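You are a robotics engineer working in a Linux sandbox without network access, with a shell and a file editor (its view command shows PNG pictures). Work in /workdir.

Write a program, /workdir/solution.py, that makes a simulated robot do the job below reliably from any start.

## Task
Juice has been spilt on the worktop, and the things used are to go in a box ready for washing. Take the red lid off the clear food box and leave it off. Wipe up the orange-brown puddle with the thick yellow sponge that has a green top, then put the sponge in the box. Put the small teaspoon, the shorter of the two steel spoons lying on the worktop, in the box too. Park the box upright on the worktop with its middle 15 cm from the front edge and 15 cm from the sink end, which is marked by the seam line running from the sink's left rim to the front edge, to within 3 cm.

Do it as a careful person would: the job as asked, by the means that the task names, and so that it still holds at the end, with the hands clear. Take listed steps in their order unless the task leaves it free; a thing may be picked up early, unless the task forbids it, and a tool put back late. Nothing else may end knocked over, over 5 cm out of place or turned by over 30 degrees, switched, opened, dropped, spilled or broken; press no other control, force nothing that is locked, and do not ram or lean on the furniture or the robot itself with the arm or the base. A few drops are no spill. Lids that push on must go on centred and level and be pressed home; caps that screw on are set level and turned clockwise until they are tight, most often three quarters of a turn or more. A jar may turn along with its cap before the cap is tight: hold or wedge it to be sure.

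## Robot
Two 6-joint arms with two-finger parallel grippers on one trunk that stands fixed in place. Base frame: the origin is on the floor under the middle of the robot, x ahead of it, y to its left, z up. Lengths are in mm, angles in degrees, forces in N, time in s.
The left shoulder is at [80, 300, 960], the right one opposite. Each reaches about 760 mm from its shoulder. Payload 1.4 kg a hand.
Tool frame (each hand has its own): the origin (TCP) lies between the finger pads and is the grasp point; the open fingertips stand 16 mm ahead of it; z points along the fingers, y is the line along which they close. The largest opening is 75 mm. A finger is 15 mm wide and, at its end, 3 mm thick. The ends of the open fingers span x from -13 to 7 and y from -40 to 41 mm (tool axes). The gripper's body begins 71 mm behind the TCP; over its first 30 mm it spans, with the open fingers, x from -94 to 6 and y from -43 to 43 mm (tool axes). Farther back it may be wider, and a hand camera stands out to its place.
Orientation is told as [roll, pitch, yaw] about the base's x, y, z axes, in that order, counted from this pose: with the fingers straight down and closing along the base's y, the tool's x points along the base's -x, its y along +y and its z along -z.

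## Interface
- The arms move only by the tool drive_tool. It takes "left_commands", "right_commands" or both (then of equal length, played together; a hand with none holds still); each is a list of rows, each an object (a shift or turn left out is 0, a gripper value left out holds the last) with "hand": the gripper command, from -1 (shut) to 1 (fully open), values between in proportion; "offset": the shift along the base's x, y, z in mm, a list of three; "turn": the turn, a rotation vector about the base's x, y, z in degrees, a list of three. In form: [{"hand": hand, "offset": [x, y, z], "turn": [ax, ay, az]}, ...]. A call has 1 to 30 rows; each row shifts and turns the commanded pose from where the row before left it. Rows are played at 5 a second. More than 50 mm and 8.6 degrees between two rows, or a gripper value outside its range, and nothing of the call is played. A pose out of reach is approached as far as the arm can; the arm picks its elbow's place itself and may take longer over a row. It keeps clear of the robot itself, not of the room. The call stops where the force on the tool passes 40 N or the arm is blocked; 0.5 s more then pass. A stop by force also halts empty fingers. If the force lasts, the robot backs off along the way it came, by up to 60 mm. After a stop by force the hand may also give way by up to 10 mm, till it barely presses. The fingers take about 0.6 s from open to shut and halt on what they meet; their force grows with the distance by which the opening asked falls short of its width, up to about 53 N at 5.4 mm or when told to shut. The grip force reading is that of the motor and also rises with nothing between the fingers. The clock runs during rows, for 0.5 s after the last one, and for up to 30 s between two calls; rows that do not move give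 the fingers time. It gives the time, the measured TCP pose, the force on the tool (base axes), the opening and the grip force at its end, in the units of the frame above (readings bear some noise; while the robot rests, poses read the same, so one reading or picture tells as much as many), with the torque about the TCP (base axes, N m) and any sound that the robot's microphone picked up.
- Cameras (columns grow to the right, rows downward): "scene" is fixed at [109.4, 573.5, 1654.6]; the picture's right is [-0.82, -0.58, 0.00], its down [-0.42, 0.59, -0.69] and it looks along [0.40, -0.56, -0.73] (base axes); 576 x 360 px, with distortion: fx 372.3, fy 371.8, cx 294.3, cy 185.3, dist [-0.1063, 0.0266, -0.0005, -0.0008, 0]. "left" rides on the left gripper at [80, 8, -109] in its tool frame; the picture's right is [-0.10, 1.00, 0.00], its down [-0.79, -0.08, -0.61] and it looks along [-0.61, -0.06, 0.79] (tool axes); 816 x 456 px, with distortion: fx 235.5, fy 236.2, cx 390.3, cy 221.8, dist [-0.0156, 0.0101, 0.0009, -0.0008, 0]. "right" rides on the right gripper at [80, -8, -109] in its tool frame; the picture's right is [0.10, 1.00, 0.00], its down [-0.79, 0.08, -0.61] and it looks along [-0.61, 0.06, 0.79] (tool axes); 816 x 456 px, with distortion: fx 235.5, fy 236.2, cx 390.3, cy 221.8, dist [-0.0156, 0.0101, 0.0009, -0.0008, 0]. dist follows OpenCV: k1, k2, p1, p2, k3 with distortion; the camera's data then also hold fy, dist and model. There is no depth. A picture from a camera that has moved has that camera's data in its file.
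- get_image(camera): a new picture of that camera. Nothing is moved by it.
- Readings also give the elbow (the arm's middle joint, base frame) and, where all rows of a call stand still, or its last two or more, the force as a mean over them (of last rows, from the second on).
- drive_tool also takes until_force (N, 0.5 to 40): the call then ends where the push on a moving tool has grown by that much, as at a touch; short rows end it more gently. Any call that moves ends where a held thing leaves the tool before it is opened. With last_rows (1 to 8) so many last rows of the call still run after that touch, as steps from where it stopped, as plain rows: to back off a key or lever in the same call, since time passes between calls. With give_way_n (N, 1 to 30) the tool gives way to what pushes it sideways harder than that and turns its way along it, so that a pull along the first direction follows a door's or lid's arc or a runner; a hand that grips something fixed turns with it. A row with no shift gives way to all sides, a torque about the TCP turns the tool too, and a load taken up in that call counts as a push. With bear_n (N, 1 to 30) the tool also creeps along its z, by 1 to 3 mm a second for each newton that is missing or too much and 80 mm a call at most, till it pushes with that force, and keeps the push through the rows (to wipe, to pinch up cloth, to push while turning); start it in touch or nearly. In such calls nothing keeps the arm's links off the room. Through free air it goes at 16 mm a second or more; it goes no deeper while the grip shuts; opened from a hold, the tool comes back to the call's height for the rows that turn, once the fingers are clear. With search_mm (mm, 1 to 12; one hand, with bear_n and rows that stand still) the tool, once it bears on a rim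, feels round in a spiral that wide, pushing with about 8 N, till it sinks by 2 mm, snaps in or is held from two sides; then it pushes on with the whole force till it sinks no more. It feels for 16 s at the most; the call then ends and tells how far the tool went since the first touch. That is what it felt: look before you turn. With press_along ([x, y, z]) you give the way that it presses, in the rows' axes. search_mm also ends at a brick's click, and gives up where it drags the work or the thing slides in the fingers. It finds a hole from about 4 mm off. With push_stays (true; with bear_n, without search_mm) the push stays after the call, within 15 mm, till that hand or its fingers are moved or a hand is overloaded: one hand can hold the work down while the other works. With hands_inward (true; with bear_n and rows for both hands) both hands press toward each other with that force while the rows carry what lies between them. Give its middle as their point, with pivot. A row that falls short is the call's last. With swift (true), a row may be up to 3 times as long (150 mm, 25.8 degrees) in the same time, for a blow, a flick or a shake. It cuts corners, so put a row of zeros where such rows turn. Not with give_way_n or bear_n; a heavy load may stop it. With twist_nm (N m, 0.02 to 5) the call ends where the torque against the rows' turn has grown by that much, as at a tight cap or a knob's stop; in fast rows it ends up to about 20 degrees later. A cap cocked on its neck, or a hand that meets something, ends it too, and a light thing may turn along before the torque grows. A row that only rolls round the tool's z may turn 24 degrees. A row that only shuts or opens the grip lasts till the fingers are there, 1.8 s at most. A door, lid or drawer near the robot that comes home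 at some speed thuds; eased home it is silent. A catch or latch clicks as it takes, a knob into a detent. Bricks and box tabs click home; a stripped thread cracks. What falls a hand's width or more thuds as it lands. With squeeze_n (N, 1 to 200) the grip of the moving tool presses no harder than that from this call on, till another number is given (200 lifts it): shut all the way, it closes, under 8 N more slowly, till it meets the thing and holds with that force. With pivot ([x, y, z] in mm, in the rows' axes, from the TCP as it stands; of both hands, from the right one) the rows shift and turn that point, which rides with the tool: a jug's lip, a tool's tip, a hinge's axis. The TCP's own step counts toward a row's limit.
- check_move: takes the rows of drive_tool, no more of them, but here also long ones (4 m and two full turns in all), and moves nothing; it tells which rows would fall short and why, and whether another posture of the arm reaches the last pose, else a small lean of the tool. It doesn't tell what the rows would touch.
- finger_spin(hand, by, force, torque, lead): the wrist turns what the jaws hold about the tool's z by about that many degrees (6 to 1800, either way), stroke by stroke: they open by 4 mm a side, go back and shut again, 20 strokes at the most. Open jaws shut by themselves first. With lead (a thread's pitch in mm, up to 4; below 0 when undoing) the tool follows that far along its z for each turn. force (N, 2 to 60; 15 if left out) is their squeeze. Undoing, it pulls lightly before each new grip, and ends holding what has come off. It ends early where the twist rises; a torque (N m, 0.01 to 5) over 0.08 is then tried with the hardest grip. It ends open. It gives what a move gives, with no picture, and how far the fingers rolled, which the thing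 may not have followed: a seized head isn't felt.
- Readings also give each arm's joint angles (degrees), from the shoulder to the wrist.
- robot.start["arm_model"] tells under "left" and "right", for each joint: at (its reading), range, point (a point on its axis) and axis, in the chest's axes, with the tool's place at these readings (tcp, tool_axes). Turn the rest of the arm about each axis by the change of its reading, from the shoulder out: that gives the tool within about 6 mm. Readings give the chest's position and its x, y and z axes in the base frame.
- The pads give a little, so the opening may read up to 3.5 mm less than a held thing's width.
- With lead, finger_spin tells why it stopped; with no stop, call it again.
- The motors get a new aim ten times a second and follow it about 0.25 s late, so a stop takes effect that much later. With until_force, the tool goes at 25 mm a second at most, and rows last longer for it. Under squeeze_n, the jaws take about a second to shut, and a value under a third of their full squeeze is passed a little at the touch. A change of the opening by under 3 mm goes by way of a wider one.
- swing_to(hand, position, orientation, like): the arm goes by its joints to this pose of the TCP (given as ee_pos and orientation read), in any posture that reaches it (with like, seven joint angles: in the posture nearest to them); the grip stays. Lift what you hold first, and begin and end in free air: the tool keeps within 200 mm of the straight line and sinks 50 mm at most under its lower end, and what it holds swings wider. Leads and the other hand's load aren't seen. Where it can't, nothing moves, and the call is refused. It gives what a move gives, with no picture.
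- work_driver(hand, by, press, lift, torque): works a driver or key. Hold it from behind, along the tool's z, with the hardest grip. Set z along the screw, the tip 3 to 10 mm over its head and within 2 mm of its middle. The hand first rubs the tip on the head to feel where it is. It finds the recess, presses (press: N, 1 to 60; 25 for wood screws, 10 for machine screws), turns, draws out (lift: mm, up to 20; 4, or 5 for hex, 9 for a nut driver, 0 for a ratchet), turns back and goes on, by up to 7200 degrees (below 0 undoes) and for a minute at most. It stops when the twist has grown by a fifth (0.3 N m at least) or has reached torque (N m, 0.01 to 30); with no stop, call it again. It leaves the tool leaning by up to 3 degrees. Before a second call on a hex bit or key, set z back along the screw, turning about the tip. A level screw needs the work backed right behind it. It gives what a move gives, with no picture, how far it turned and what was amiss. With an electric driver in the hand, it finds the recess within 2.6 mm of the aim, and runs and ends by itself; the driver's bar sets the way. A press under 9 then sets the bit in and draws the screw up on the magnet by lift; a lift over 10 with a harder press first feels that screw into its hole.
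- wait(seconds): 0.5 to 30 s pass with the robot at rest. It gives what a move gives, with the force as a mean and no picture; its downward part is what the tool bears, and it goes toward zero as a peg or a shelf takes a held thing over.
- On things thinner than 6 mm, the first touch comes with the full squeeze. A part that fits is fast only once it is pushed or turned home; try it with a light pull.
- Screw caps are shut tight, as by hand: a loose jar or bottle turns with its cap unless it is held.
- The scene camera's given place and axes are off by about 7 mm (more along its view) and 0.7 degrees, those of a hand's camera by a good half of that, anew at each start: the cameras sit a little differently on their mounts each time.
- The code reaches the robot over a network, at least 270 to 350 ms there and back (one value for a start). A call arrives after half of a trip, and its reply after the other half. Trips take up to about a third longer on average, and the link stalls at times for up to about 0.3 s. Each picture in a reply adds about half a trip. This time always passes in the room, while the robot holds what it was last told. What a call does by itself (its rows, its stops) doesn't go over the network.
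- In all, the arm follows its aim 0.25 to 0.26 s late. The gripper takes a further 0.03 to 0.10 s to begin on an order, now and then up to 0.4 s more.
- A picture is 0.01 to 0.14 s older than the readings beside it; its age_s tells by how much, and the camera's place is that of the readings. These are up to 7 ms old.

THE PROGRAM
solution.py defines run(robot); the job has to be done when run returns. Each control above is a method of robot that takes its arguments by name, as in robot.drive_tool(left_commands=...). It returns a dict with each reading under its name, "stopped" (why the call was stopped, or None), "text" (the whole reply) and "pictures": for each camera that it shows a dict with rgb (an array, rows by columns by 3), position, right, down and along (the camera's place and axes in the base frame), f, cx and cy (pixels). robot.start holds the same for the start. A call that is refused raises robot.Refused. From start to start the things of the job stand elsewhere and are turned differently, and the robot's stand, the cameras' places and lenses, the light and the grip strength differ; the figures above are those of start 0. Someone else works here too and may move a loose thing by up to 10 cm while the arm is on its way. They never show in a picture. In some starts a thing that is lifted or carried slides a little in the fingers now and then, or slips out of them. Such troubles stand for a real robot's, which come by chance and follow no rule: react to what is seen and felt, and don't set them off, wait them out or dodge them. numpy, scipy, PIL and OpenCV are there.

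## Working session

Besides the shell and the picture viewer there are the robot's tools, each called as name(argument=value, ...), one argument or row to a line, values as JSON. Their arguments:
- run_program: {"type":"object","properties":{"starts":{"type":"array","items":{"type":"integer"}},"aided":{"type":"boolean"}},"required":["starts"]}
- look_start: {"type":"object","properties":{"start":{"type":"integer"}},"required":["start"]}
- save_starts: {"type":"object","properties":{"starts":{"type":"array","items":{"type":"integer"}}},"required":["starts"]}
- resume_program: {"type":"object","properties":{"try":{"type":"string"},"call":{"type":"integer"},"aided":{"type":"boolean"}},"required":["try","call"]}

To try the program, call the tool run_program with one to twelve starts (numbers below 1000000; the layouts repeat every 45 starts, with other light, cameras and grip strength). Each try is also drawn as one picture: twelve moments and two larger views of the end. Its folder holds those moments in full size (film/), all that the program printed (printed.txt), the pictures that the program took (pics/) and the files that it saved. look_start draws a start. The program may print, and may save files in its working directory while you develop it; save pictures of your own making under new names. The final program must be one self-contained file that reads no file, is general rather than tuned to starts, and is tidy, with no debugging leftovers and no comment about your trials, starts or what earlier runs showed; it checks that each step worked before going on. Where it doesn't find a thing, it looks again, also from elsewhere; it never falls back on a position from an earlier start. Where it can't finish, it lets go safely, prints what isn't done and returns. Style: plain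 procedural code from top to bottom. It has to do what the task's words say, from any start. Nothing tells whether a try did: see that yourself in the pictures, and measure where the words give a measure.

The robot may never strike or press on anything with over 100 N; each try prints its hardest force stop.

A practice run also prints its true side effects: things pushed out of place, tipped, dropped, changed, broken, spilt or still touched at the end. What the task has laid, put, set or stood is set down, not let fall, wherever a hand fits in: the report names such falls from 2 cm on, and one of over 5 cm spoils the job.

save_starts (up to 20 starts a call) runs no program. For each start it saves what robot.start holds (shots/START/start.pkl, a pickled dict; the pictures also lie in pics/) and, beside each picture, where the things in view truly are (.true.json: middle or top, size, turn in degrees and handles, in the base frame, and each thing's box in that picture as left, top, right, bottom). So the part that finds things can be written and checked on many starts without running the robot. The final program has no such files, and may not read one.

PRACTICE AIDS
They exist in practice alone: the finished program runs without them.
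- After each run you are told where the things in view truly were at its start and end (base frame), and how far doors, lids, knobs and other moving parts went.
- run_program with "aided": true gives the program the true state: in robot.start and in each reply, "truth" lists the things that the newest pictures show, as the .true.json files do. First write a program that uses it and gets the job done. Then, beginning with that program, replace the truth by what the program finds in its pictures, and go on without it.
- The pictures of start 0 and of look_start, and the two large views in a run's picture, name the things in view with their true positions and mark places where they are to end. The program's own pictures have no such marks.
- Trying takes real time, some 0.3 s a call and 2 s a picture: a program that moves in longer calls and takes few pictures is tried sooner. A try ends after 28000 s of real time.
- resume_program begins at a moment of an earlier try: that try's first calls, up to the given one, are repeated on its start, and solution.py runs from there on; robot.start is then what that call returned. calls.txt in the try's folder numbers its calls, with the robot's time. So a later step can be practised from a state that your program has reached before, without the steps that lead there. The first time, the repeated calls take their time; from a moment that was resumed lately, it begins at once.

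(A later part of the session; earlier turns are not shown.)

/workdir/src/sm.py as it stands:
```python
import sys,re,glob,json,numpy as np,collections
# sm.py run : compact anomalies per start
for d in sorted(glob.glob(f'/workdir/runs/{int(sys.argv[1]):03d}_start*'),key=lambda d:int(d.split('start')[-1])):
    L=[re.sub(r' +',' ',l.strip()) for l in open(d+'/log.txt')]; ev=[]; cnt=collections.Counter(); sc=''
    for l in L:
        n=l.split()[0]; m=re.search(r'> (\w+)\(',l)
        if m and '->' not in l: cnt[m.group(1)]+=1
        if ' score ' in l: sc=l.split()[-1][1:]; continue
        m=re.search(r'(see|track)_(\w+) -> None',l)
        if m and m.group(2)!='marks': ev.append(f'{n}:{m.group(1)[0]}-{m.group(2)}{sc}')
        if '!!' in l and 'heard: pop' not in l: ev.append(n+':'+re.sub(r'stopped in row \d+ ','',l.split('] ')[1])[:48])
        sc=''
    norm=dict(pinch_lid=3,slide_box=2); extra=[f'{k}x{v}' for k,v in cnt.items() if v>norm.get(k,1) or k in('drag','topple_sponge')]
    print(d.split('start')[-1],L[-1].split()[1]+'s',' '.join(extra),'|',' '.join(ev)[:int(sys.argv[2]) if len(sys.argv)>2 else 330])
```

run_program(
  starts=[3,52,54,55,56,58,59,60,61,69,73,76],
  aided=true,
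)

```text
start 3: the program ran to its end; ended at 327 s after 209 calls; force stops 0; side effects: sponge was laid on the spill, not wiped over it; picture: runs/052_start3/film.png
truly, at the start (base frame, mm): food box middle [570.0, 50.0, 930.0], turned 0.0 degrees; sponge middle [548.0, -238.0, 945.0]; teaspoon middle [692.0, 249.0, 907.0], turned -3.0 degrees; worktop top [710.0, 520.0, 900.0], turned -90.0 degrees; scouring pad middle [480.0, 400.0, 905.0]; top kitchen drawer middle [572.0, 85.0, 777.0], slid to 0.0 (shut 0.0, open 475.0); lid middle [570.0, 50.0, 959.0], turned 0.0 degrees; second kitchen drawer middle [572.0, 85.0, 634.0], slid to 0.0 (shut 0.0, open 475.0)
truly, at the end (base frame, mm): food box middle [493.0, 65.0, 930.0], turned -36.0 degrees; sponge middle [548.0, -238.0, 945.0]; teaspoon middle [692.0, 249.0, 907.0], turned -3.0 degrees; worktop top [710.0, 520.0, 900.0], turned -90.0 degrees; scouring pad middle [480.0, 400.0, 905.0]; mug middle [460.0, 684.0, 954.0], turned -90.0 degrees; lid middle [493.0, 65.0, 961.0], turned -36.0 degrees; plain spoon middle [706.0, 442.0, 905.0], turned -2.0 degrees; side plate middle [710.0, 600.0, 910.0], turned -60.0 degrees
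truly, parts that move: top kitchen drawer slides from 0 (shut) to 475 (open) mm: 0 at the start, 0 to 0 on the way, 0 at the end; second kitchen drawer slides from 0 (shut) to 475 (open) mm: 0 at the start, 0 to 0 on the way, 0 at the end
Stopped: the lid did not come off
Not done: take the lid off; wipe up the puddle; put the sponge in the box; put the teaspoon in the box; park the box

start 52: the program ran to its end; ended at 313 s after 187 calls; force stops 0; side effects: sponge was laid on the spill, not wiped over it; picture: runs/052_start52/film.png
truly, at the start (base frame, mm): food box middle [520.0, 0.0, 930.0], turned 0.0 degrees; sponge middle [586.0, -131.0, 916.0]; teaspoon middle [678.0, 160.0, 907.0], turned -77.0 degrees; worktop top [660.0, 470.0, 900.0], turned -90.0 degrees; scouring pad middle [430.0, 350.0, 905.0]; mug middle [410.0, 634.0, 954.0], turned -90.0 degrees; lid middle [520.0, 0.0, 959.0], turned 0.0 degrees; plain spoon middle [656.0, 392.0, 905.0], turned -2.0 degrees; top kitchen drawer middle [522.0, 35.0, 777.0], slid to 0.0 (shut 0.0, open 475.0)
truly, at the end (base frame, mm): food box middle [498.0, 0.0, 930.0], turned -33.0 degrees; sponge middle [586.0, -131.0, 916.0]; teaspoon middle [678.0, 160.0, 907.0], turned -77.0 degrees; scouring pad middle [430.0, 350.0, 905.0]; mug middle [410.0, 634.0, 954.0], turned -90.0 degrees; plain spoon middle [656.0, 392.0, 905.0], turned -2.0 degrees; lid middle [498.0, -1.0, 961.0], turned -33.0 degrees; slim teaspoon middle [731.0, -424.0, 826.0], turned 1.0 degrees; patterned fork middle [739.0, -461.0, 833.0], turned 47.0 degrees; slim teaspoon middle [732.0, -433.0, 826.0], turned 12.0 degrees; small whisk middle [763.0, -478.0, 845.0], turned 84.0 degrees
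truly, parts that move: top kitchen drawer slides from 0 (shut) to 475 (open) mm: 0 at the start, 0 to 0 on the way, 0 at the end; second kitchen drawer slides from 0 (shut) to 475 (open) mm: 0 at the start, 0 to 0 on the way, 0 at the end; spray bottle trigger turns from 0 (shut) to 20 (open) degrees: -0 at the start, -0 to -0 on the way, -0 at the end
Stopped: the lid did not come off
Not done: take the lid off; wipe up the puddle; put the sponge in the box; put the teaspoon in the box; park the box

start 54: the program ran to its end; ended at 459 s after 277 calls; force stops 0; side effects: none; picture: runs/052_start54/film.png
truly, at the start (base frame, mm): food box middle [520.0, 0.0, 930.0], turned 0.0 degrees; sponge middle [569.0, -199.0, 916.0]; teaspoon middle [615.0, 189.0, 907.0], turned 46.0 degrees; worktop top [660.0, 470.0, 900.0], turned -90.0 degrees; scouring pad middle [430.0, 350.0, 905.0]; lid middle [520.0, 0.0, 959.0], turned 0.0 degrees; mug middle [410.0, 634.0, 954.0], turned -90.0 degrees; plain spoon middle [656.0, 392.0, 905.0], turned -2.0 degrees; top kitchen drawer middle [522.0, 35.0, 777.0], slid to 0.0 (shut 0.0, open 475.0)
truly, at the end (base frame, mm): food box middle [446.0, -171.0, 930.0], turned 10.0 degrees; sponge middle [450.0, -171.0, 920.0]; teaspoon middle [445.0, -169.0, 941.0], turned 13.0 degrees; worktop top [660.0, 470.0, 900.0], turned -90.0 degrees; lid middle [403.0, 485.0, 913.0], turned -4.0 degrees; scouring pad middle [430.0, 350.0, 905.0]; mug middle [410.0, 634.0, 954.0], turned -90.0 degrees; plain spoon middle [656.0, 392.0, 905.0], turned -2.0 degrees; side plate middle [660.0, 550.0, 910.0], turned -60.0 degrees; slim teaspoon middle [731.0, -424.0, 826.0], turned 1.0 degrees; patterned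 fork middle [739.0, -461.0, 833.0], turned 47.0 degrees; slim teaspoon middle [732.0, -433.0, 826.0], turned 12.0 degrees
truly, parts that move: top kitchen drawer slides from 0 (shut) to 475 (open) mm: 0 at the start, 0 to 0 on the way, 0 at the end; second kitchen drawer slides from 0 (shut) to 475 (open) mm: 0 at the start, 0 to 0 on the way, 0 at the end; third kitchen drawer slides from 0 (shut) to 475 (open) mm: 0 at the start, 0 to 0 on the way, 0 at the end; spray bottle trigger turns from 0 (shut) to 20 (open) degrees: -0 at the start, -0 to -0 on the way, -0 at the end; right pan cupboard door turns from 0 (shut) to 108 (open) degrees: 0 at the start, 0 to 0 on the way, 0 at the end

start 55: the program ran to its end; ended at 508 s after 332 calls; force stops 0; side effects: none; picture: runs/052_start55/film.png
truly, at the start (base frame, mm): food box middle [520.0, 100.0, 930.0], turned 0.0 degrees; sponge middle [611.0, -147.0, 916.0]; teaspoon middle [694.0, 227.0, 907.0], turned -19.0 degrees; worktop top [660.0, 570.0, 900.0], turned -90.0 degrees; scouring pad middle [430.0, 450.0, 905.0]; lid middle [520.0, 100.0, 959.0], turned 0.0 degrees; top kitchen drawer middle [522.0, 135.0, 777.0], slid to 0.0 (shut 0.0, open 475.0)
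truly, at the end (base frame, mm): food box middle [444.0, -71.0, 930.0], turned 11.0 degrees; sponge middle [448.0, -71.0, 920.0]; teaspoon middle [442.0, -69.0, 941.0], turned 12.0 degrees; worktop top [660.0, 570.0, 900.0], turned -90.0 degrees; scouring pad middle [430.0, 450.0, 905.0]; lid middle [402.0, 590.0, 913.0], turned -1.0 degrees; mug middle [410.0, 734.0, 954.0], turned -90.0 degrees; plain spoon middle [656.0, 492.0, 905.0], turned -2.0 degrees; side plate middle [660.0, 650.0, 910.0], turned -60.0 degrees; bowl middle [741.0, -515.0, 882.0], turned -90.0 degrees; small whisk middle [763.0, -378.0, 845.0], turned 84.0 degrees; patterned fork middle [739.0, -361.0, 833.0], turned 47.0 degrees; bowl middle [741.0, -515.0, 854.0], turned -90.0 degrees; slim teaspoon middle [731.0, -324.0, 826.0], turned 1.0 degrees; slim teaspoon middle [732.0, -333.0, 826.0], turned 12.0 degrees; top kitchen drawer middle [522.0, 135.0, 777.0], slid to 0.0 (shut 0.0, open 475.0)
truly, parts that move: top kitchen drawer slides from 0 (shut) to 475 (open) mm: 0 at the start, 0 to 0 on the way, 0 at the end; second kitchen drawer slides from 0 (shut) to 475 (open) mm: 0 at the start, 0 to 0 on the way, 0 at the end; spray bottle trigger turns from 0 (shut) to 20 (open) degrees: -0 at the start, -0 to -0 on the way, -0 at the end; third kitchen drawer slides from 0 (shut) to 475 (open) mm: 0 at the start, 0 to 0 on the way, 0 at the end

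start 56: the program ran to its end; ended at 467 s after 286 calls; force stops 0; side effects: none; picture: runs/052_start56/film.png
truly, at the start (base frame, mm): food box middle [570.0, 0.0, 930.0], turned 0.0 degrees; sponge middle [645.0, -168.0, 916.0]; teaspoon middle [678.0, 170.0, 907.0], turned -165.0 degrees; worktop top [710.0, 470.0, 900.0], turned -90.0 degrees; scouring pad middle [480.0, 350.0, 905.0]; lid middle [570.0, 0.0, 959.0], turned 0.0 degrees; mug middle [460.0, 634.0, 954.0], turned -90.0 degrees; top kitchen drawer middle [572.0, 35.0, 777.0], slid to 0.0 (shut 0.0, open 475.0); plain spoon middle [706.0, 392.0, 905.0], turned -2.0 degrees
truly, at the end (base frame, mm): food box middle [495.0, -169.0, 930.0], turned 10.0 degrees; sponge middle [500.0, -169.0, 920.0]; teaspoon middle [496.0, -171.0, 942.0], turned -169.0 degrees; worktop top [710.0, 470.0, 900.0], turned -90.0 degrees; lid middle [436.0, 478.0, 913.0], turned -2.0 degrees; scouring pad middle [480.0, 350.0, 905.0]; side plate middle [710.0, 550.0, 910.0], turned -60.0 degrees; plain spoon middle [706.0, 392.0, 905.0], turned -2.0 degrees
truly, parts that move: top kitchen drawer slides from 0 (shut) to 475 (open) mm: 0 at the start, 0 to 0 on the way, 0 at the end; second kitchen drawer slides from 0 (shut) to 475 (open) mm: 0 at the start, 0 to 0 on the way, 0 at the end; third kitchen drawer slides from 0 (shut) to 475 (open) mm: 0 at the start, 0 to 0 on the way, 0 at the end

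start 58: the program ran to its end; ended at 433 s after 279 calls; force stops 0; side effects: none; picture: runs/052_start58/film.png
truly, at the start (base frame, mm): food box middle [520.0, 0.0, 930.0], turned 0.0 degrees; sponge middle [683.0, -222.0, 916.0]; teaspoon middle [628.0, 240.0, 907.0], turned 178.0 degrees; worktop top [660.0, 470.0, 900.0], turned -90.0 degrees; scouring pad middle [430.0, 350.0, 905.0]; mug middle [410.0, 634.0, 954.0], turned -90.0 degrees; lid middle [520.0, 0.0, 959.0], turned 0.0 degrees; plain spoon middle [656.0, 392.0, 905.0], turned -2.0 degrees; top kitchen drawer middle [522.0, 35.0, 777.0], slid to 0.0 (shut 0.0, open 475.0)
truly, at the end (base frame, mm): food box middle [442.0, -170.0, 930.0], turned 10.0 degrees; sponge middle [449.0, -170.0, 920.0]; teaspoon middle [442.0, -172.0, 942.0], turned -167.0 degrees; scouring pad middle [430.0, 350.0, 905.0]; plain spoon middle [656.0, 392.0, 905.0], turned -2.0 degrees; slim teaspoon middle [731.0, -424.0, 826.0], turned 1.0 degrees; patterned fork middle [739.0, -461.0, 833.0], turned 47.0 degrees; slim teaspoon middle [732.0, -433.0, 826.0], turned 12.0 degrees; small whisk middle [763.0, -478.0, 845.0], turned 84.0 degrees
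truly, parts that move: top kitchen drawer slides from 0 (shut) to 475 (open) mm: 0 at the start, 0 to 0 on the way, 0 at the end; second kitchen drawer slides from 0 (shut) to 475 (open) mm: 0 at the start, 0 to 0 on the way, 0 at the end

start 59: the program ran to its end; ended at 392 s after 239 calls; force stops 0; side effects: none; picture: runs/052_start59/film.png
truly, at the start (base frame, mm): food box middle [520.0, 0.0, 930.0], turned 0.0 degrees; sponge middle [709.0, -247.0, 916.0]; teaspoon middle [523.0, 135.0, 907.0], turned -163.0 degrees; worktop top [660.0, 470.0, 900.0], turned -90.0 degrees; scouring pad middle [430.0, 350.0, 905.0]; mug middle [410.0, 634.0, 954.0], turned -90.0 degrees; lid middle [520.0, 0.0, 959.0], turned 0.0 degrees; plain spoon middle [656.0, 392.0, 905.0], turned -2.0 degrees; top kitchen drawer middle [522.0, 35.0, 777.0], slid to 0.0 (shut 0.0, open 475.0)
truly, at the end (base frame, mm): food box middle [443.0, -174.0, 930.0], turned 10.0 degrees; sponge middle [450.0, -175.0, 920.0]; teaspoon middle [442.0, -179.0, 941.0], turned -166.0 degrees; worktop top [660.0, 470.0, 900.0], turned -90.0 degrees; lid middle [392.0, 475.0, 913.0], turned 1.0 degrees; scouring pad middle [430.0, 350.0, 905.0]; mug middle [410.0, 634.0, 954.0], turned -90.0 degrees; side plate middle [660.0, 550.0, 910.0], turned -60.0 degrees; plain spoon middle [656.0, 392.0, 905.0], turned -2.0 degrees; slim teaspoon middle [731.0, -424.0, 826.0], turned 1.0 degrees; patterned fork middle [739.0, -461.0, 833.0], turned 47.0 degrees; slim teaspoon middle [732.0, -433.0, 826.0], turned 12.0 degrees
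truly, parts that move: top kitchen drawer slides from 0 (shut) to 475 (open) mm: 0 at the start, 0 to 0 on the way, 0 at the end; second kitchen drawer slides from 0 (shut) to 475 (open) mm: 0 at the start, 0 to 0 on the way, 0 at the end

start 60: the program ran to its end; ended at 557 s after 337 calls; force stops 0; side effects: none; picture: runs/052_start60/film.png
truly, at the start (base frame, mm): food box middle [520.0, 50.0, 930.0], turned 0.0 degrees; sponge middle [622.0, -83.0, 916.0]; teaspoon middle [684.0, 160.0, 907.0], turned 0.0 degrees; worktop top [660.0, 520.0, 900.0], turned -90.0 degrees; scouring pad middle [430.0, 400.0, 905.0]; lid middle [520.0, 50.0, 959.0], turned 0.0 degrees; top kitchen drawer middle [522.0, 85.0, 777.0], slid to 0.0 (shut 0.0, open 475.0); mug middle [410.0, 684.0, 954.0], turned -90.0 degrees; plain spoon middle [656.0, 442.0, 905.0], turned -2.0 degrees
truly, at the end (base frame, mm): food box middle [446.0, -117.0, 930.0], turned 11.0 degrees; sponge middle [450.0, -116.0, 920.0]; teaspoon middle [443.0, -112.0, 941.0], turned 16.0 degrees; worktop top [660.0, 520.0, 900.0], turned -90.0 degrees; scouring pad middle [424.0, 388.0, 905.0]; lid middle [463.0, 569.0, 913.0], turned -6.0 degrees; mug middle [410.0, 684.0, 954.0], turned -90.0 degrees; plain spoon middle [656.0, 442.0, 905.0], turned -2.0 degrees; side plate middle [660.0, 600.0, 910.0], turned -60.0 degrees; patterned fork middle [739.0, -411.0, 833.0], turned 47.0 degrees; slim teaspoon middle [731.0, -374.0, 826.0], turned 1.0 degrees; small whisk middle [763.0, -428.0, 845.0], turned 84.0 degrees; slim teaspoon middle [732.0, -383.0, 826.0], turned 12.0 degrees; bowl middle [741.0, -565.0, 882.0], turned -90.0 degrees
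truly, parts that move: top kitchen drawer slides from 0 (shut) to 475 (open) mm: 0 at the start, 0 to 0 on the way, 0 at the end; second kitchen drawer slides from 0 (shut) to 475 (open) mm: 0 at the start, 0 to 0 on the way, 0 at the end; right pan cupboard door turns from 0 (shut) to 108 (open) degrees: 0 at the start, 0 to 0 on the way, 0 at the end; third kitchen drawer slides from 0 (shut) to 475 (open) mm: 0 at the start, 0 to 0 on the way, 0 at the end; spray bottle trigger turns from 0 (shut) to 20 (open) degrees: -0 at the start, -0 to -0 on the way, -0 at the end

start 61: the program ran to its end; ended at 406 s after 260 calls; force stops 0; side effects: none; picture: runs/052_start61/film.png
truly, at the start (base frame, mm): food box middle [570.0, 0.0, 930.0], turned 0.0 degrees; sponge middle [662.0, -125.0, 916.0]; teaspoon middle [585.0, 224.0, 907.0], turned -147.0 degrees; worktop top [710.0, 470.0, 900.0], turned -90.0 degrees; scouring pad middle [480.0, 350.0, 905.0]; top kitchen drawer middle [572.0, 35.0, 777.0], slid to 0.0 (shut 0.0, open 475.0); lid middle [570.0, 0.0, 959.0], turned 0.0 degrees; second kitchen drawer middle [572.0, 35.0, 634.0], slid to 0.0 (shut 0.0, open 475.0); mug middle [460.0, 634.0, 954.0], turned -90.0 degrees
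truly, at the end (base frame, mm): food box middle [497.0, -171.0, 930.0], turned 10.0 degrees; sponge middle [502.0, -171.0, 920.0]; teaspoon middle [495.0, -170.0, 942.0], turned -169.0 degrees; worktop top [710.0, 470.0, 900.0], turned -90.0 degrees; lid middle [456.0, 505.0, 913.0], turned -5.0 degrees; scouring pad middle [480.0, 350.0, 905.0]; mug middle [460.0, 634.0, 954.0], turned -90.0 degrees; side plate middle [710.0, 550.0, 910.0], turned -60.0 degrees; plain spoon middle [706.0, 392.0, 905.0], turned -2.0 degrees
truly, parts that move: top kitchen drawer slides from 0 (shut) to 475 (open) mm: 0 at the start, 0 to 0 on the way, 0 at the end; second kitchen drawer slides from 0 (shut) to 475 (open) mm: 0 at the start, 0 to 0 on the way, 0 at the end; third kitchen drawer slides from 0 (shut) to 475 (open) mm: 0 at the start, 0 to 0 on the way, 0 at the end

start 69: the program ran to its end; ended at 393 s after 237 calls; force stops 0; side effects: none; picture: runs/052_start69/film.png
truly, at the start (base frame, mm): food box middle [620.0, 50.0, 930.0], turned 0.0 degrees; sponge middle [706.0, -76.0, 916.0]; teaspoon middle [683.0, 273.0, 907.0], turned -115.0 degrees; worktop top [760.0, 520.0, 900.0], turned -90.0 degrees; scouring pad middle [530.0, 400.0, 905.0]; top kitchen drawer middle [622.0, 85.0, 777.0], slid to 0.0 (shut 0.0, open 475.0); lid middle [620.0, 50.0, 959.0], turned 0.0 degrees; mug middle [510.0, 684.0, 954.0], turned -90.0 degrees
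truly, at the end (base frame, mm): food box middle [546.0, -124.0, 930.0], turned 10.0 degrees; sponge middle [543.0, -123.0, 920.0]; teaspoon middle [551.0, -135.0, 942.0], turned -160.0 degrees; worktop top [760.0, 520.0, 900.0], turned -90.0 degrees; scouring pad middle [530.0, 400.0, 905.0]; lid middle [512.0, 554.0, 913.0], turned -3.0 degrees; mug middle [510.0, 684.0, 954.0], turned -90.0 degrees; plain spoon middle [756.0, 442.0, 905.0], turned -2.0 degrees
truly, parts that move: top kitchen drawer slides from 0 (shut) to 475 (open) mm: 0 at the start, 0 to 0 on the way, 0 at the end; second kitchen drawer slides from 0 (shut) to 475 (open) mm: 0 at the start, 0 to 0 on the way, 0 at the end; right pan cupboard door turns from 0 (shut) to 108 (open) degrees: 0 at the start, 0 to 0 on the way, 0 at the end

start 73: the program ran to its end; ended at 327 s after 201 calls; force stops 0; side effects: food box is still touched; sponge is still touched; picture: runs/052_start73/film.png
truly, at the start (base frame, mm): food box middle [620.0, 100.0, 930.0], turned 0.0 degrees; sponge middle [674.0, -132.0, 916.0]; teaspoon middle [610.0, 191.0, 907.0], turned -164.0 degrees; worktop top [760.0, 570.0, 900.0], turned -90.0 degrees; scouring pad middle [530.0, 450.0, 905.0]; top kitchen drawer middle [622.0, 135.0, 777.0], slid to 0.0 (shut 0.0, open 475.0); lid middle [620.0, 100.0, 959.0], turned 0.0 degrees; second kitchen drawer middle [622.0, 135.0, 634.0], slid to 0.0 (shut 0.0, open 475.0)
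truly, at the end (base frame, mm): food box middle [398.0, -370.0, 1075.0], turned -11.0 degrees; sponge middle [402.0, -371.0, 1081.0]; teaspoon middle [610.0, 192.0, 907.0], turned -164.0 degrees; worktop top [760.0, 570.0, 900.0], turned -90.0 degrees; scouring pad middle [530.0, 450.0, 905.0]; lid middle [505.0, 602.0, 913.0], turned -6.0 degrees; mug middle [510.0, 734.0, 954.0], turned -90.0 degrees; plain spoon middle [756.0, 492.0, 905.0], turned -2.0 degrees
truly, parts that move: top kitchen drawer slides from 0 (shut) to 475 (open) mm: 0 at the start, 0 to 0 on the way, 0 at the end; second kitchen drawer slides from 0 (shut) to 475 (open) mm: 0 at the start, 0 to 0 on the way, 0 at the end; right pan cupboard door turns from 0 (shut) to 108 (open) degrees: 0 at the start, 0 to 0 on the way, 0 at the end
Stopped: the sponge was not found
Not done: put the sponge in the box; put the teaspoon in the box; park the box

start 76: the program ran to its end; ended at 484 s after 296 calls; force stops 0; side effects: none; picture: runs/052_start76/film.png
truly, at the start (base frame, mm): food box middle [570.0, 50.0, 930.0], turned 0.0 degrees; sponge middle [656.0, -117.0, 916.0]; teaspoon middle [676.0, 253.0, 907.0], turned -75.0 degrees; worktop top [710.0, 520.0, 900.0], turned -90.0 degrees; scouring pad middle [480.0, 400.0, 905.0]; top kitchen drawer middle [572.0, 85.0, 777.0], slid to 0.0 (shut 0.0, open 475.0); lid middle [570.0, 50.0, 959.0], turned 0.0 degrees; second kitchen drawer middle [572.0, 85.0, 634.0], slid to 0.0 (shut 0.0, open 475.0)
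truly, at the end (base frame, mm): food box middle [450.0, 52.0, 930.0], turned 19.0 degrees; sponge middle [458.0, 56.0, 920.0]; teaspoon middle [682.0, 253.0, 907.0], turned -80.0 degrees; worktop top [710.0, 520.0, 900.0], turned -90.0 degrees; scouring pad middle [480.0, 400.0, 905.0]; lid middle [448.0, 539.0, 913.0], turned -3.0 degrees; mug middle [460.0, 684.0, 954.0], turned -90.0 degrees; plain spoon middle [706.0, 442.0, 905.0], turned -2.0 degrees; side plate middle [710.0, 600.0, 910.0], turned -60.0 degrees
truly, parts that move: top kitchen drawer slides from 0 (shut) to 475 (open) mm: 0 at the start, 0 to 0 on the way, 0 at the end; second kitchen drawer slides from 0 (shut) to 475 (open) mm: 0 at the start, 0 to 0 on the way, 0 at the end
Stopped: the teaspoon could not be picked up
Not done: put the teaspoon in the box; park the box
```

```bash
cd /workdir/src; python3 sm.py 52
```

```text
3 317s shift_lidx9 | 69:t-lid.59 86:t-lid.49 103:t-lid.50 120:t-lid.56 137:t-lid.51 154:t-lid.54 171:t-lid.53 188:t-lid.50 205:t-lid.52
52 305s shift_lidx9 | 6:s-room_for_lid1.17 67:t-lid.38 82:t-lid.38 96:t-lid.40 110:t-lid.42 125:t-lid.36 140:t-lid.37 155:t-lid.34 169:t-lid.40 184:t-lid.37
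54 456s shift_lidx2 dragx4 | 112:s-lid.00 180:t-spoon.24
55 504s shift_lidx2 dragx3 | 67:t-lid.50 107:(left hand): the held thing left the tool; the c 119:s-lid.00 187:s-spoon 189:s-spoon 190:t-box.15 190:s-spoon 191:t-box.00 191:s-spoon.17 193:s-spoon 195:s-spoon 197:s-spoon 199:t-box.16 199:s-spoon 214:s-spoon 216:s-spoon 217:t-box.14 217:s-spoon 218:t-box.01 220:t-box.08 220:s-spoon 222:t-box.02 222:s-spoon 22
56 463s dragx2 | 105:s-lid.00 145:t-sponge.51 233:t-box.07 233:s-spoon 235:t-box.14 251:t-box.15
58 429s dragx2 | 112:s-lid.00 222:t-box.07 232:t-box.16
59 388s dragx1 | 113:s-lid.00
60 553s take_spongex3 dragx2 topple_spongex1 | 10:s-room_for_lid.00 12:s-room_for_lid.84 233:(right hand): the held thing left the tool; the  258:s-spoon 260:s-spoon 262:t-box.00 262:s-spoon 264:t-box.13 264:s-spoon 279:s-spoon 301:t-box.16
61 403s shift_lidx2 dragx1 | 8:s-room_for_lid.41 71:t-lid.51
69 389s dragx2 | 
73 321s take_spongex2 dragx1 | 183:s-sponge 185:s-sponge 187:s-sponge 189:s-sponge 191:s-sponge 193:s-sponge 195:s-sponge 196:s-sponge 198:s-sponge 199:s-sponge
76 478s dragx9 wipex3 | 152:(right hand): the held thing left the tool; the  159:(right hand): the held thing left the tool; the  167:(right hand): the held thing left the tool; the  246:t-box.16
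```

```bash
cd /workdir/src; wc -l *.py; cat a_arm.py
```

```text
  221 a_arm.py
  273 b_pic.py
  224 c_see.py
  523 d_job.py
    8 ed.py
   14 lib.py
   17 sh.py
   14 sm.py
   10 t1.py
   10 t2.py
    9 t3.py
   17 t4.py
   10 t5.py
   10 t6.py
   11 t7.py
   23 t8.py
   62 z_dbg.py
 1456 total
"""Open the food box, wipe up the juice, put the sponge and the teaspoon in the box and park it.

The arms are soft and their readings are a little off, so each hand is guided by its own camera.
A thing's place is a pair (middle, axes); its x axis runs along its long side.
"""
import re

import cv2
import numpy as np
from scipy.ndimage import map_coordinates
from scipy.optimize import least_squares
from scipy.spatial.transform import Rotation

TOP = 900.0
CLEAR = TOP + 130
UP = np.array([0.0, 0.0, 1.0])
STATE = {"aim": {}, "mount": {}, "twist": {}, "held": {}, "sounds": []}


# ---------------------------------------------------------------- geometry

def turn(axis, degrees):
    return Rotation.from_rotvec(np.asarray(axis, float) * degrees, degrees=True).as_matrix()


def heading(degrees):
    return np.array([np.cos(np.radians(degrees)), np.sin(np.radians(degrees)), 0.0])


def yaw_of(axes):
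    return np.degrees(np.arctan2(axes[1, 0], axes[0, 0]))


def slant(axes):
    return np.degrees(np.arccos(min(abs(axes[2, 2]), 1.0)))


def half_turn(degrees):
    """The same line's angle between -90 and 90 degrees."""
    return (degrees + 90) % 180 - 90


def apart(a, b):
    return np.hypot(*(np.asarray(a)[:2] - np.asarray(b)[:2]))


def holding(place, hold, offset=(0, 0, 0)):
    """The hand's pose for a hold that is given in a thing's own axes."""
    return place[0] + place[1] @ np.add(hold[0], offset), place[1] @ hold[1]


# ---------------------------------------------------------------- the arms

DOWN_POSE = np.diag([-1.0, 1.0, -1.0])
BASE = {"left": np.array([60.0, 300.0, 960.0]), "right": np.array([60.0, -300.0, 960.0])}
WRIST = np.array([-44.0, 0.0, -166.5])
SHOULDER, UPPER_ARM, FOREARM, WRIST_LINK, ELBOW_BEND = 20.0, 264.0, 252.2, 74.0, 13.8
STRETCH = 515.0
LOWEST, HIGHEST = np.array([-140, -80, 21, -86, -85, -116]), np.array([140, 116, 172, 86, 85, 116])
STICTION = np.array([0.18, 0.62, 0.5, 0.3, 0.37, 0.32])
STIFFNESS = np.array([80.0, 80.0, 80.0, 11.0, 11.0, 11.0])


def hand_axes(azimuth, tilt, roll=0.0):
    """Fingers tilted from straight down toward the azimuth; with no roll the camera is underneath."""
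    return turn(UP, azimuth) @ turn([0, 1, 0], -tilt) @ DOWN_POSE @ turn(UP, roll)


def bearing(side, p):
    x, y = np.asarray(p)[:2] - BASE[side][:2]
    return np.degrees(np.arctan2(y, x))


def inverse(side, p, axes):
    """The joint angles for a pose; beyond its reach, the hand stays short at the same height."""
    wrist = np.asarray(p) + axes @ WRIST - BASE[side]
    azimuth = np.degrees(np.arctan2(wrist[1], wrist[0]))
    out, along = heading(azimuth), axes[:, 2]
    yaw = np.degrees(np.arcsin(np.clip(along @ np.cross(UP, out), -1, 1)))
    pitch = np.arctan2(along @ out, along[2]) % (2 * np.pi)
    h = wrist[2] - WRIST_LINK * np.cos(pitch)
    r = min(wrist @ out - SHOULDER - WRIST_LINK * np.sin(pitch), np.sqrt(max(STRETCH ** 2 - h * h, 0)))
    bend = np.arccos(np.clip((r * r + h * h - UPPER_ARM ** 2 - FOREARM ** 2) / (2 * UPPER_ARM * FOREARM), -1, 1))
    lift = np.degrees(np.arctan2(r, h) - np.arctan2(FOREARM * np.sin(bend), UPPER_ARM + FOREARM * np.cos(bend)))
    elbow = np.degrees(bend) + ELBOW_BEND
    x0 = out * np.cos(pitch) - UP * np.sin(pitch)
    roll = np.degrees(np.arctan2(axes[:, 0] @ np.cross(along, x0), axes[:, 0] @ x0))
    return np.array([azimuth, lift, elbow, np.degrees(pitch) - lift - elbow, yaw, roll])


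def forward(side, q):
    out = heading(q[0])
    lift, fore, pitch, yaw, roll = np.radians([q[1], q[1] + q[2] - ELBOW_BEND, q[1] + q[2] + q[3], q[4], q[5]])
    links, angles = np.array([UPPER_ARM, FOREARM, WRIST_LINK]), np.array([lift, fore, pitch])
    wrist = BASE[side] + out * (SHOULDER + links @ np.sin(angles)) + UP * (links @ np.cos(angles))
    along = np.cos(yaw) * (out * np.sin(pitch) + UP * np.cos(pitch)) + np.cross(UP, out) * np.sin(yaw)
    x0 = out * np.cos(pitch) - UP * np.sin(pitch)
    x = x0 * np.cos(roll) + np.cross(along, x0) * np.sin(roll)
    axes = np.column_stack([x, np.cross(along, x), along])
    return wrist - axes @ WRIST, axes


def read_pose(side):
    axes = Rotation.from_euler("xyz", STATE["reply"][side + "_orientation"], degrees=True).as_matrix() @ DOWN_POSE
    return np.array(STATE["reply"][side + "_ee_pos"], float), axes


def pose(side):
    """The hand's pose, with the twist that its camera has shown between reading and room."""
    p, axes = read_pose(side)
    return p, STATE["twist"][side] @ axes


def solve(side, p, axes):
    return inverse(side, p, STATE["twist"][side].T @ axes)


def reachable(side, p, axes, bend=14):
    q = solve(side, p, axes)
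    return np.all(q > LOWEST + [2, 2, bend, 2, 2, 2]) and np.all(q < HIGHEST - 2)


def joints(side):
    return inverse(side, *read_pose(side))


def opening(side):
    return STATE["reply"][side + "_opening"]


def play(rows, **options):
    """Play rows of one hand or of both; a stop leaves the motors aiming at where the arms stand."""
    for first in range(0, max(map(len, rows.values())), 30):
        commands = {side + "_commands": rows[side][first:first + 30] for side in rows}
        reply = STATE["reply"] = STATE["robot"].drive_tool(**commands, **options)
        STATE["sounds"] += re.findall(r"\w+", " ".join(re.findall(r"^heard(.*)", reply["text"], re.M)))
        if reply["stopped"]:
            STATE["aim"].update({side: joints(side) for side in BASE})
            return False
    return True


def rows_between(side, start, end, count):
    poses = [forward(side, q) for q in np.linspace(start, end, count + 1)]
    return [{"offset": (p1 - p0).tolist(), "turn": Rotation.from_matrix(r1 @ r0.T).as_rotvec(degrees=True).tolist()}
            for (p0, r0), (p1, r1) in zip(poses, poses[1:])]


def steer(paths, step, width=None):
    """Take the motors' aim of each hand through its list of joint angles, by about step mm a row."""
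    rows = {side: [] for side in paths}
    for targets in zip(*paths.values()):
        legs = {side: (STATE["aim"][side], np.clip(q, LOWEST, HIGHEST)) for side, q in zip(paths, targets)}
        pace = max(max(np.linalg.norm(row["offset"]) / step, np.linalg.norm(row["turn"]) / min(7.5, step / 2))
                   for side in legs for row in rows_between(side, *legs[side], 12))
        for side in legs:
            rows[side] += rows_between(side, *legs[side], int(12 * pace) + 1)
            STATE["aim"][side] = legs[side][1]
    if width is not None:
        for side in rows:
            rows[side][0]["hand"] = width / 37.5 - 1
    return play(rows)


def loaded(side, q, force):
    """The aim at which the soft arm, standing at q, pushes with this force."""
    levers = np.array([forward(side, q + d)[0] - forward(side, q)[0] for d in 0.01 * np.eye(6)]) / np.radians(10)
    return q + np.degrees(levers @ np.asarray(force, float) / STIFFNESS)


def aims(side, poses, force=(0, 0, 0)):
    """Joint aims that lead through the poses, each beyond its pose by the friction of the joints."""
    last, targets = joints(side), []
    lead = np.clip(STATE["aim"][side] - loaded(side, last, force), -STICTION, STICTION)
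    for p, axes in poses:
        goal = solve(side, p, axes)
        lead = np.where(np.abs(goal - last) > 0.08, np.sign(goal - last) * STICTION, lead)
        targets.append(loaded(side, goal, force) + lead)
        last = goal
    return targets


def trace(side, poses, step=14.0, force=(0, 0, 0), width=None):
    return steer({side: aims(side, poses, force)}, step, width)


def push(side, q, force):
    return steer({side: [loaded(side, q, force)]}, 15.0)


def move(side, p, axes, step=35.0, tries=1, width=None):
    """Go to a pose in free air, and learn from where the arm comes to rest."""
    for attempt in range(tries):
        if attempt and np.linalg.norm(pose(side)[0] - p) < 1.5:
            break
        if not trace(side, [(p, axes)], step, width=width):
            return False
        STATE["aim"][side] = joints(side) + np.clip(STATE["aim"][side] - joints(side), -1.1 * STICTION, 1.1 * STICTION)
    return True


def travel(side, p, axes, width=None, height=CLEAR):
    """Go to a pose by way of a height at which the hand clears what stands on the worktop."""
    here, hand = pose(side)
    if here[2] < height - 15 and not move(side, np.r_[here[:2], height], hand):
        return False
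    if p[2] < height - 15 and not trace(side, [(np.r_[p[:2], height], axes)], 45.0, width=width):
        return False
    return move(side, p, axes, 45.0, width=width)


def rest(side):
    azimuth = 18 if side == "left" else -12
    travel(side, BASE[side] + 350 * heading(azimuth) + 130 * UP, hand_axes(azimuth, 28))


def grip(side, width, squeeze=200):
    for attempt in range(3):
        if play({side: [{"hand": width / 37.5 - 1}, {}]}, squeeze_n=squeeze):
            break
    return opening(side)
```

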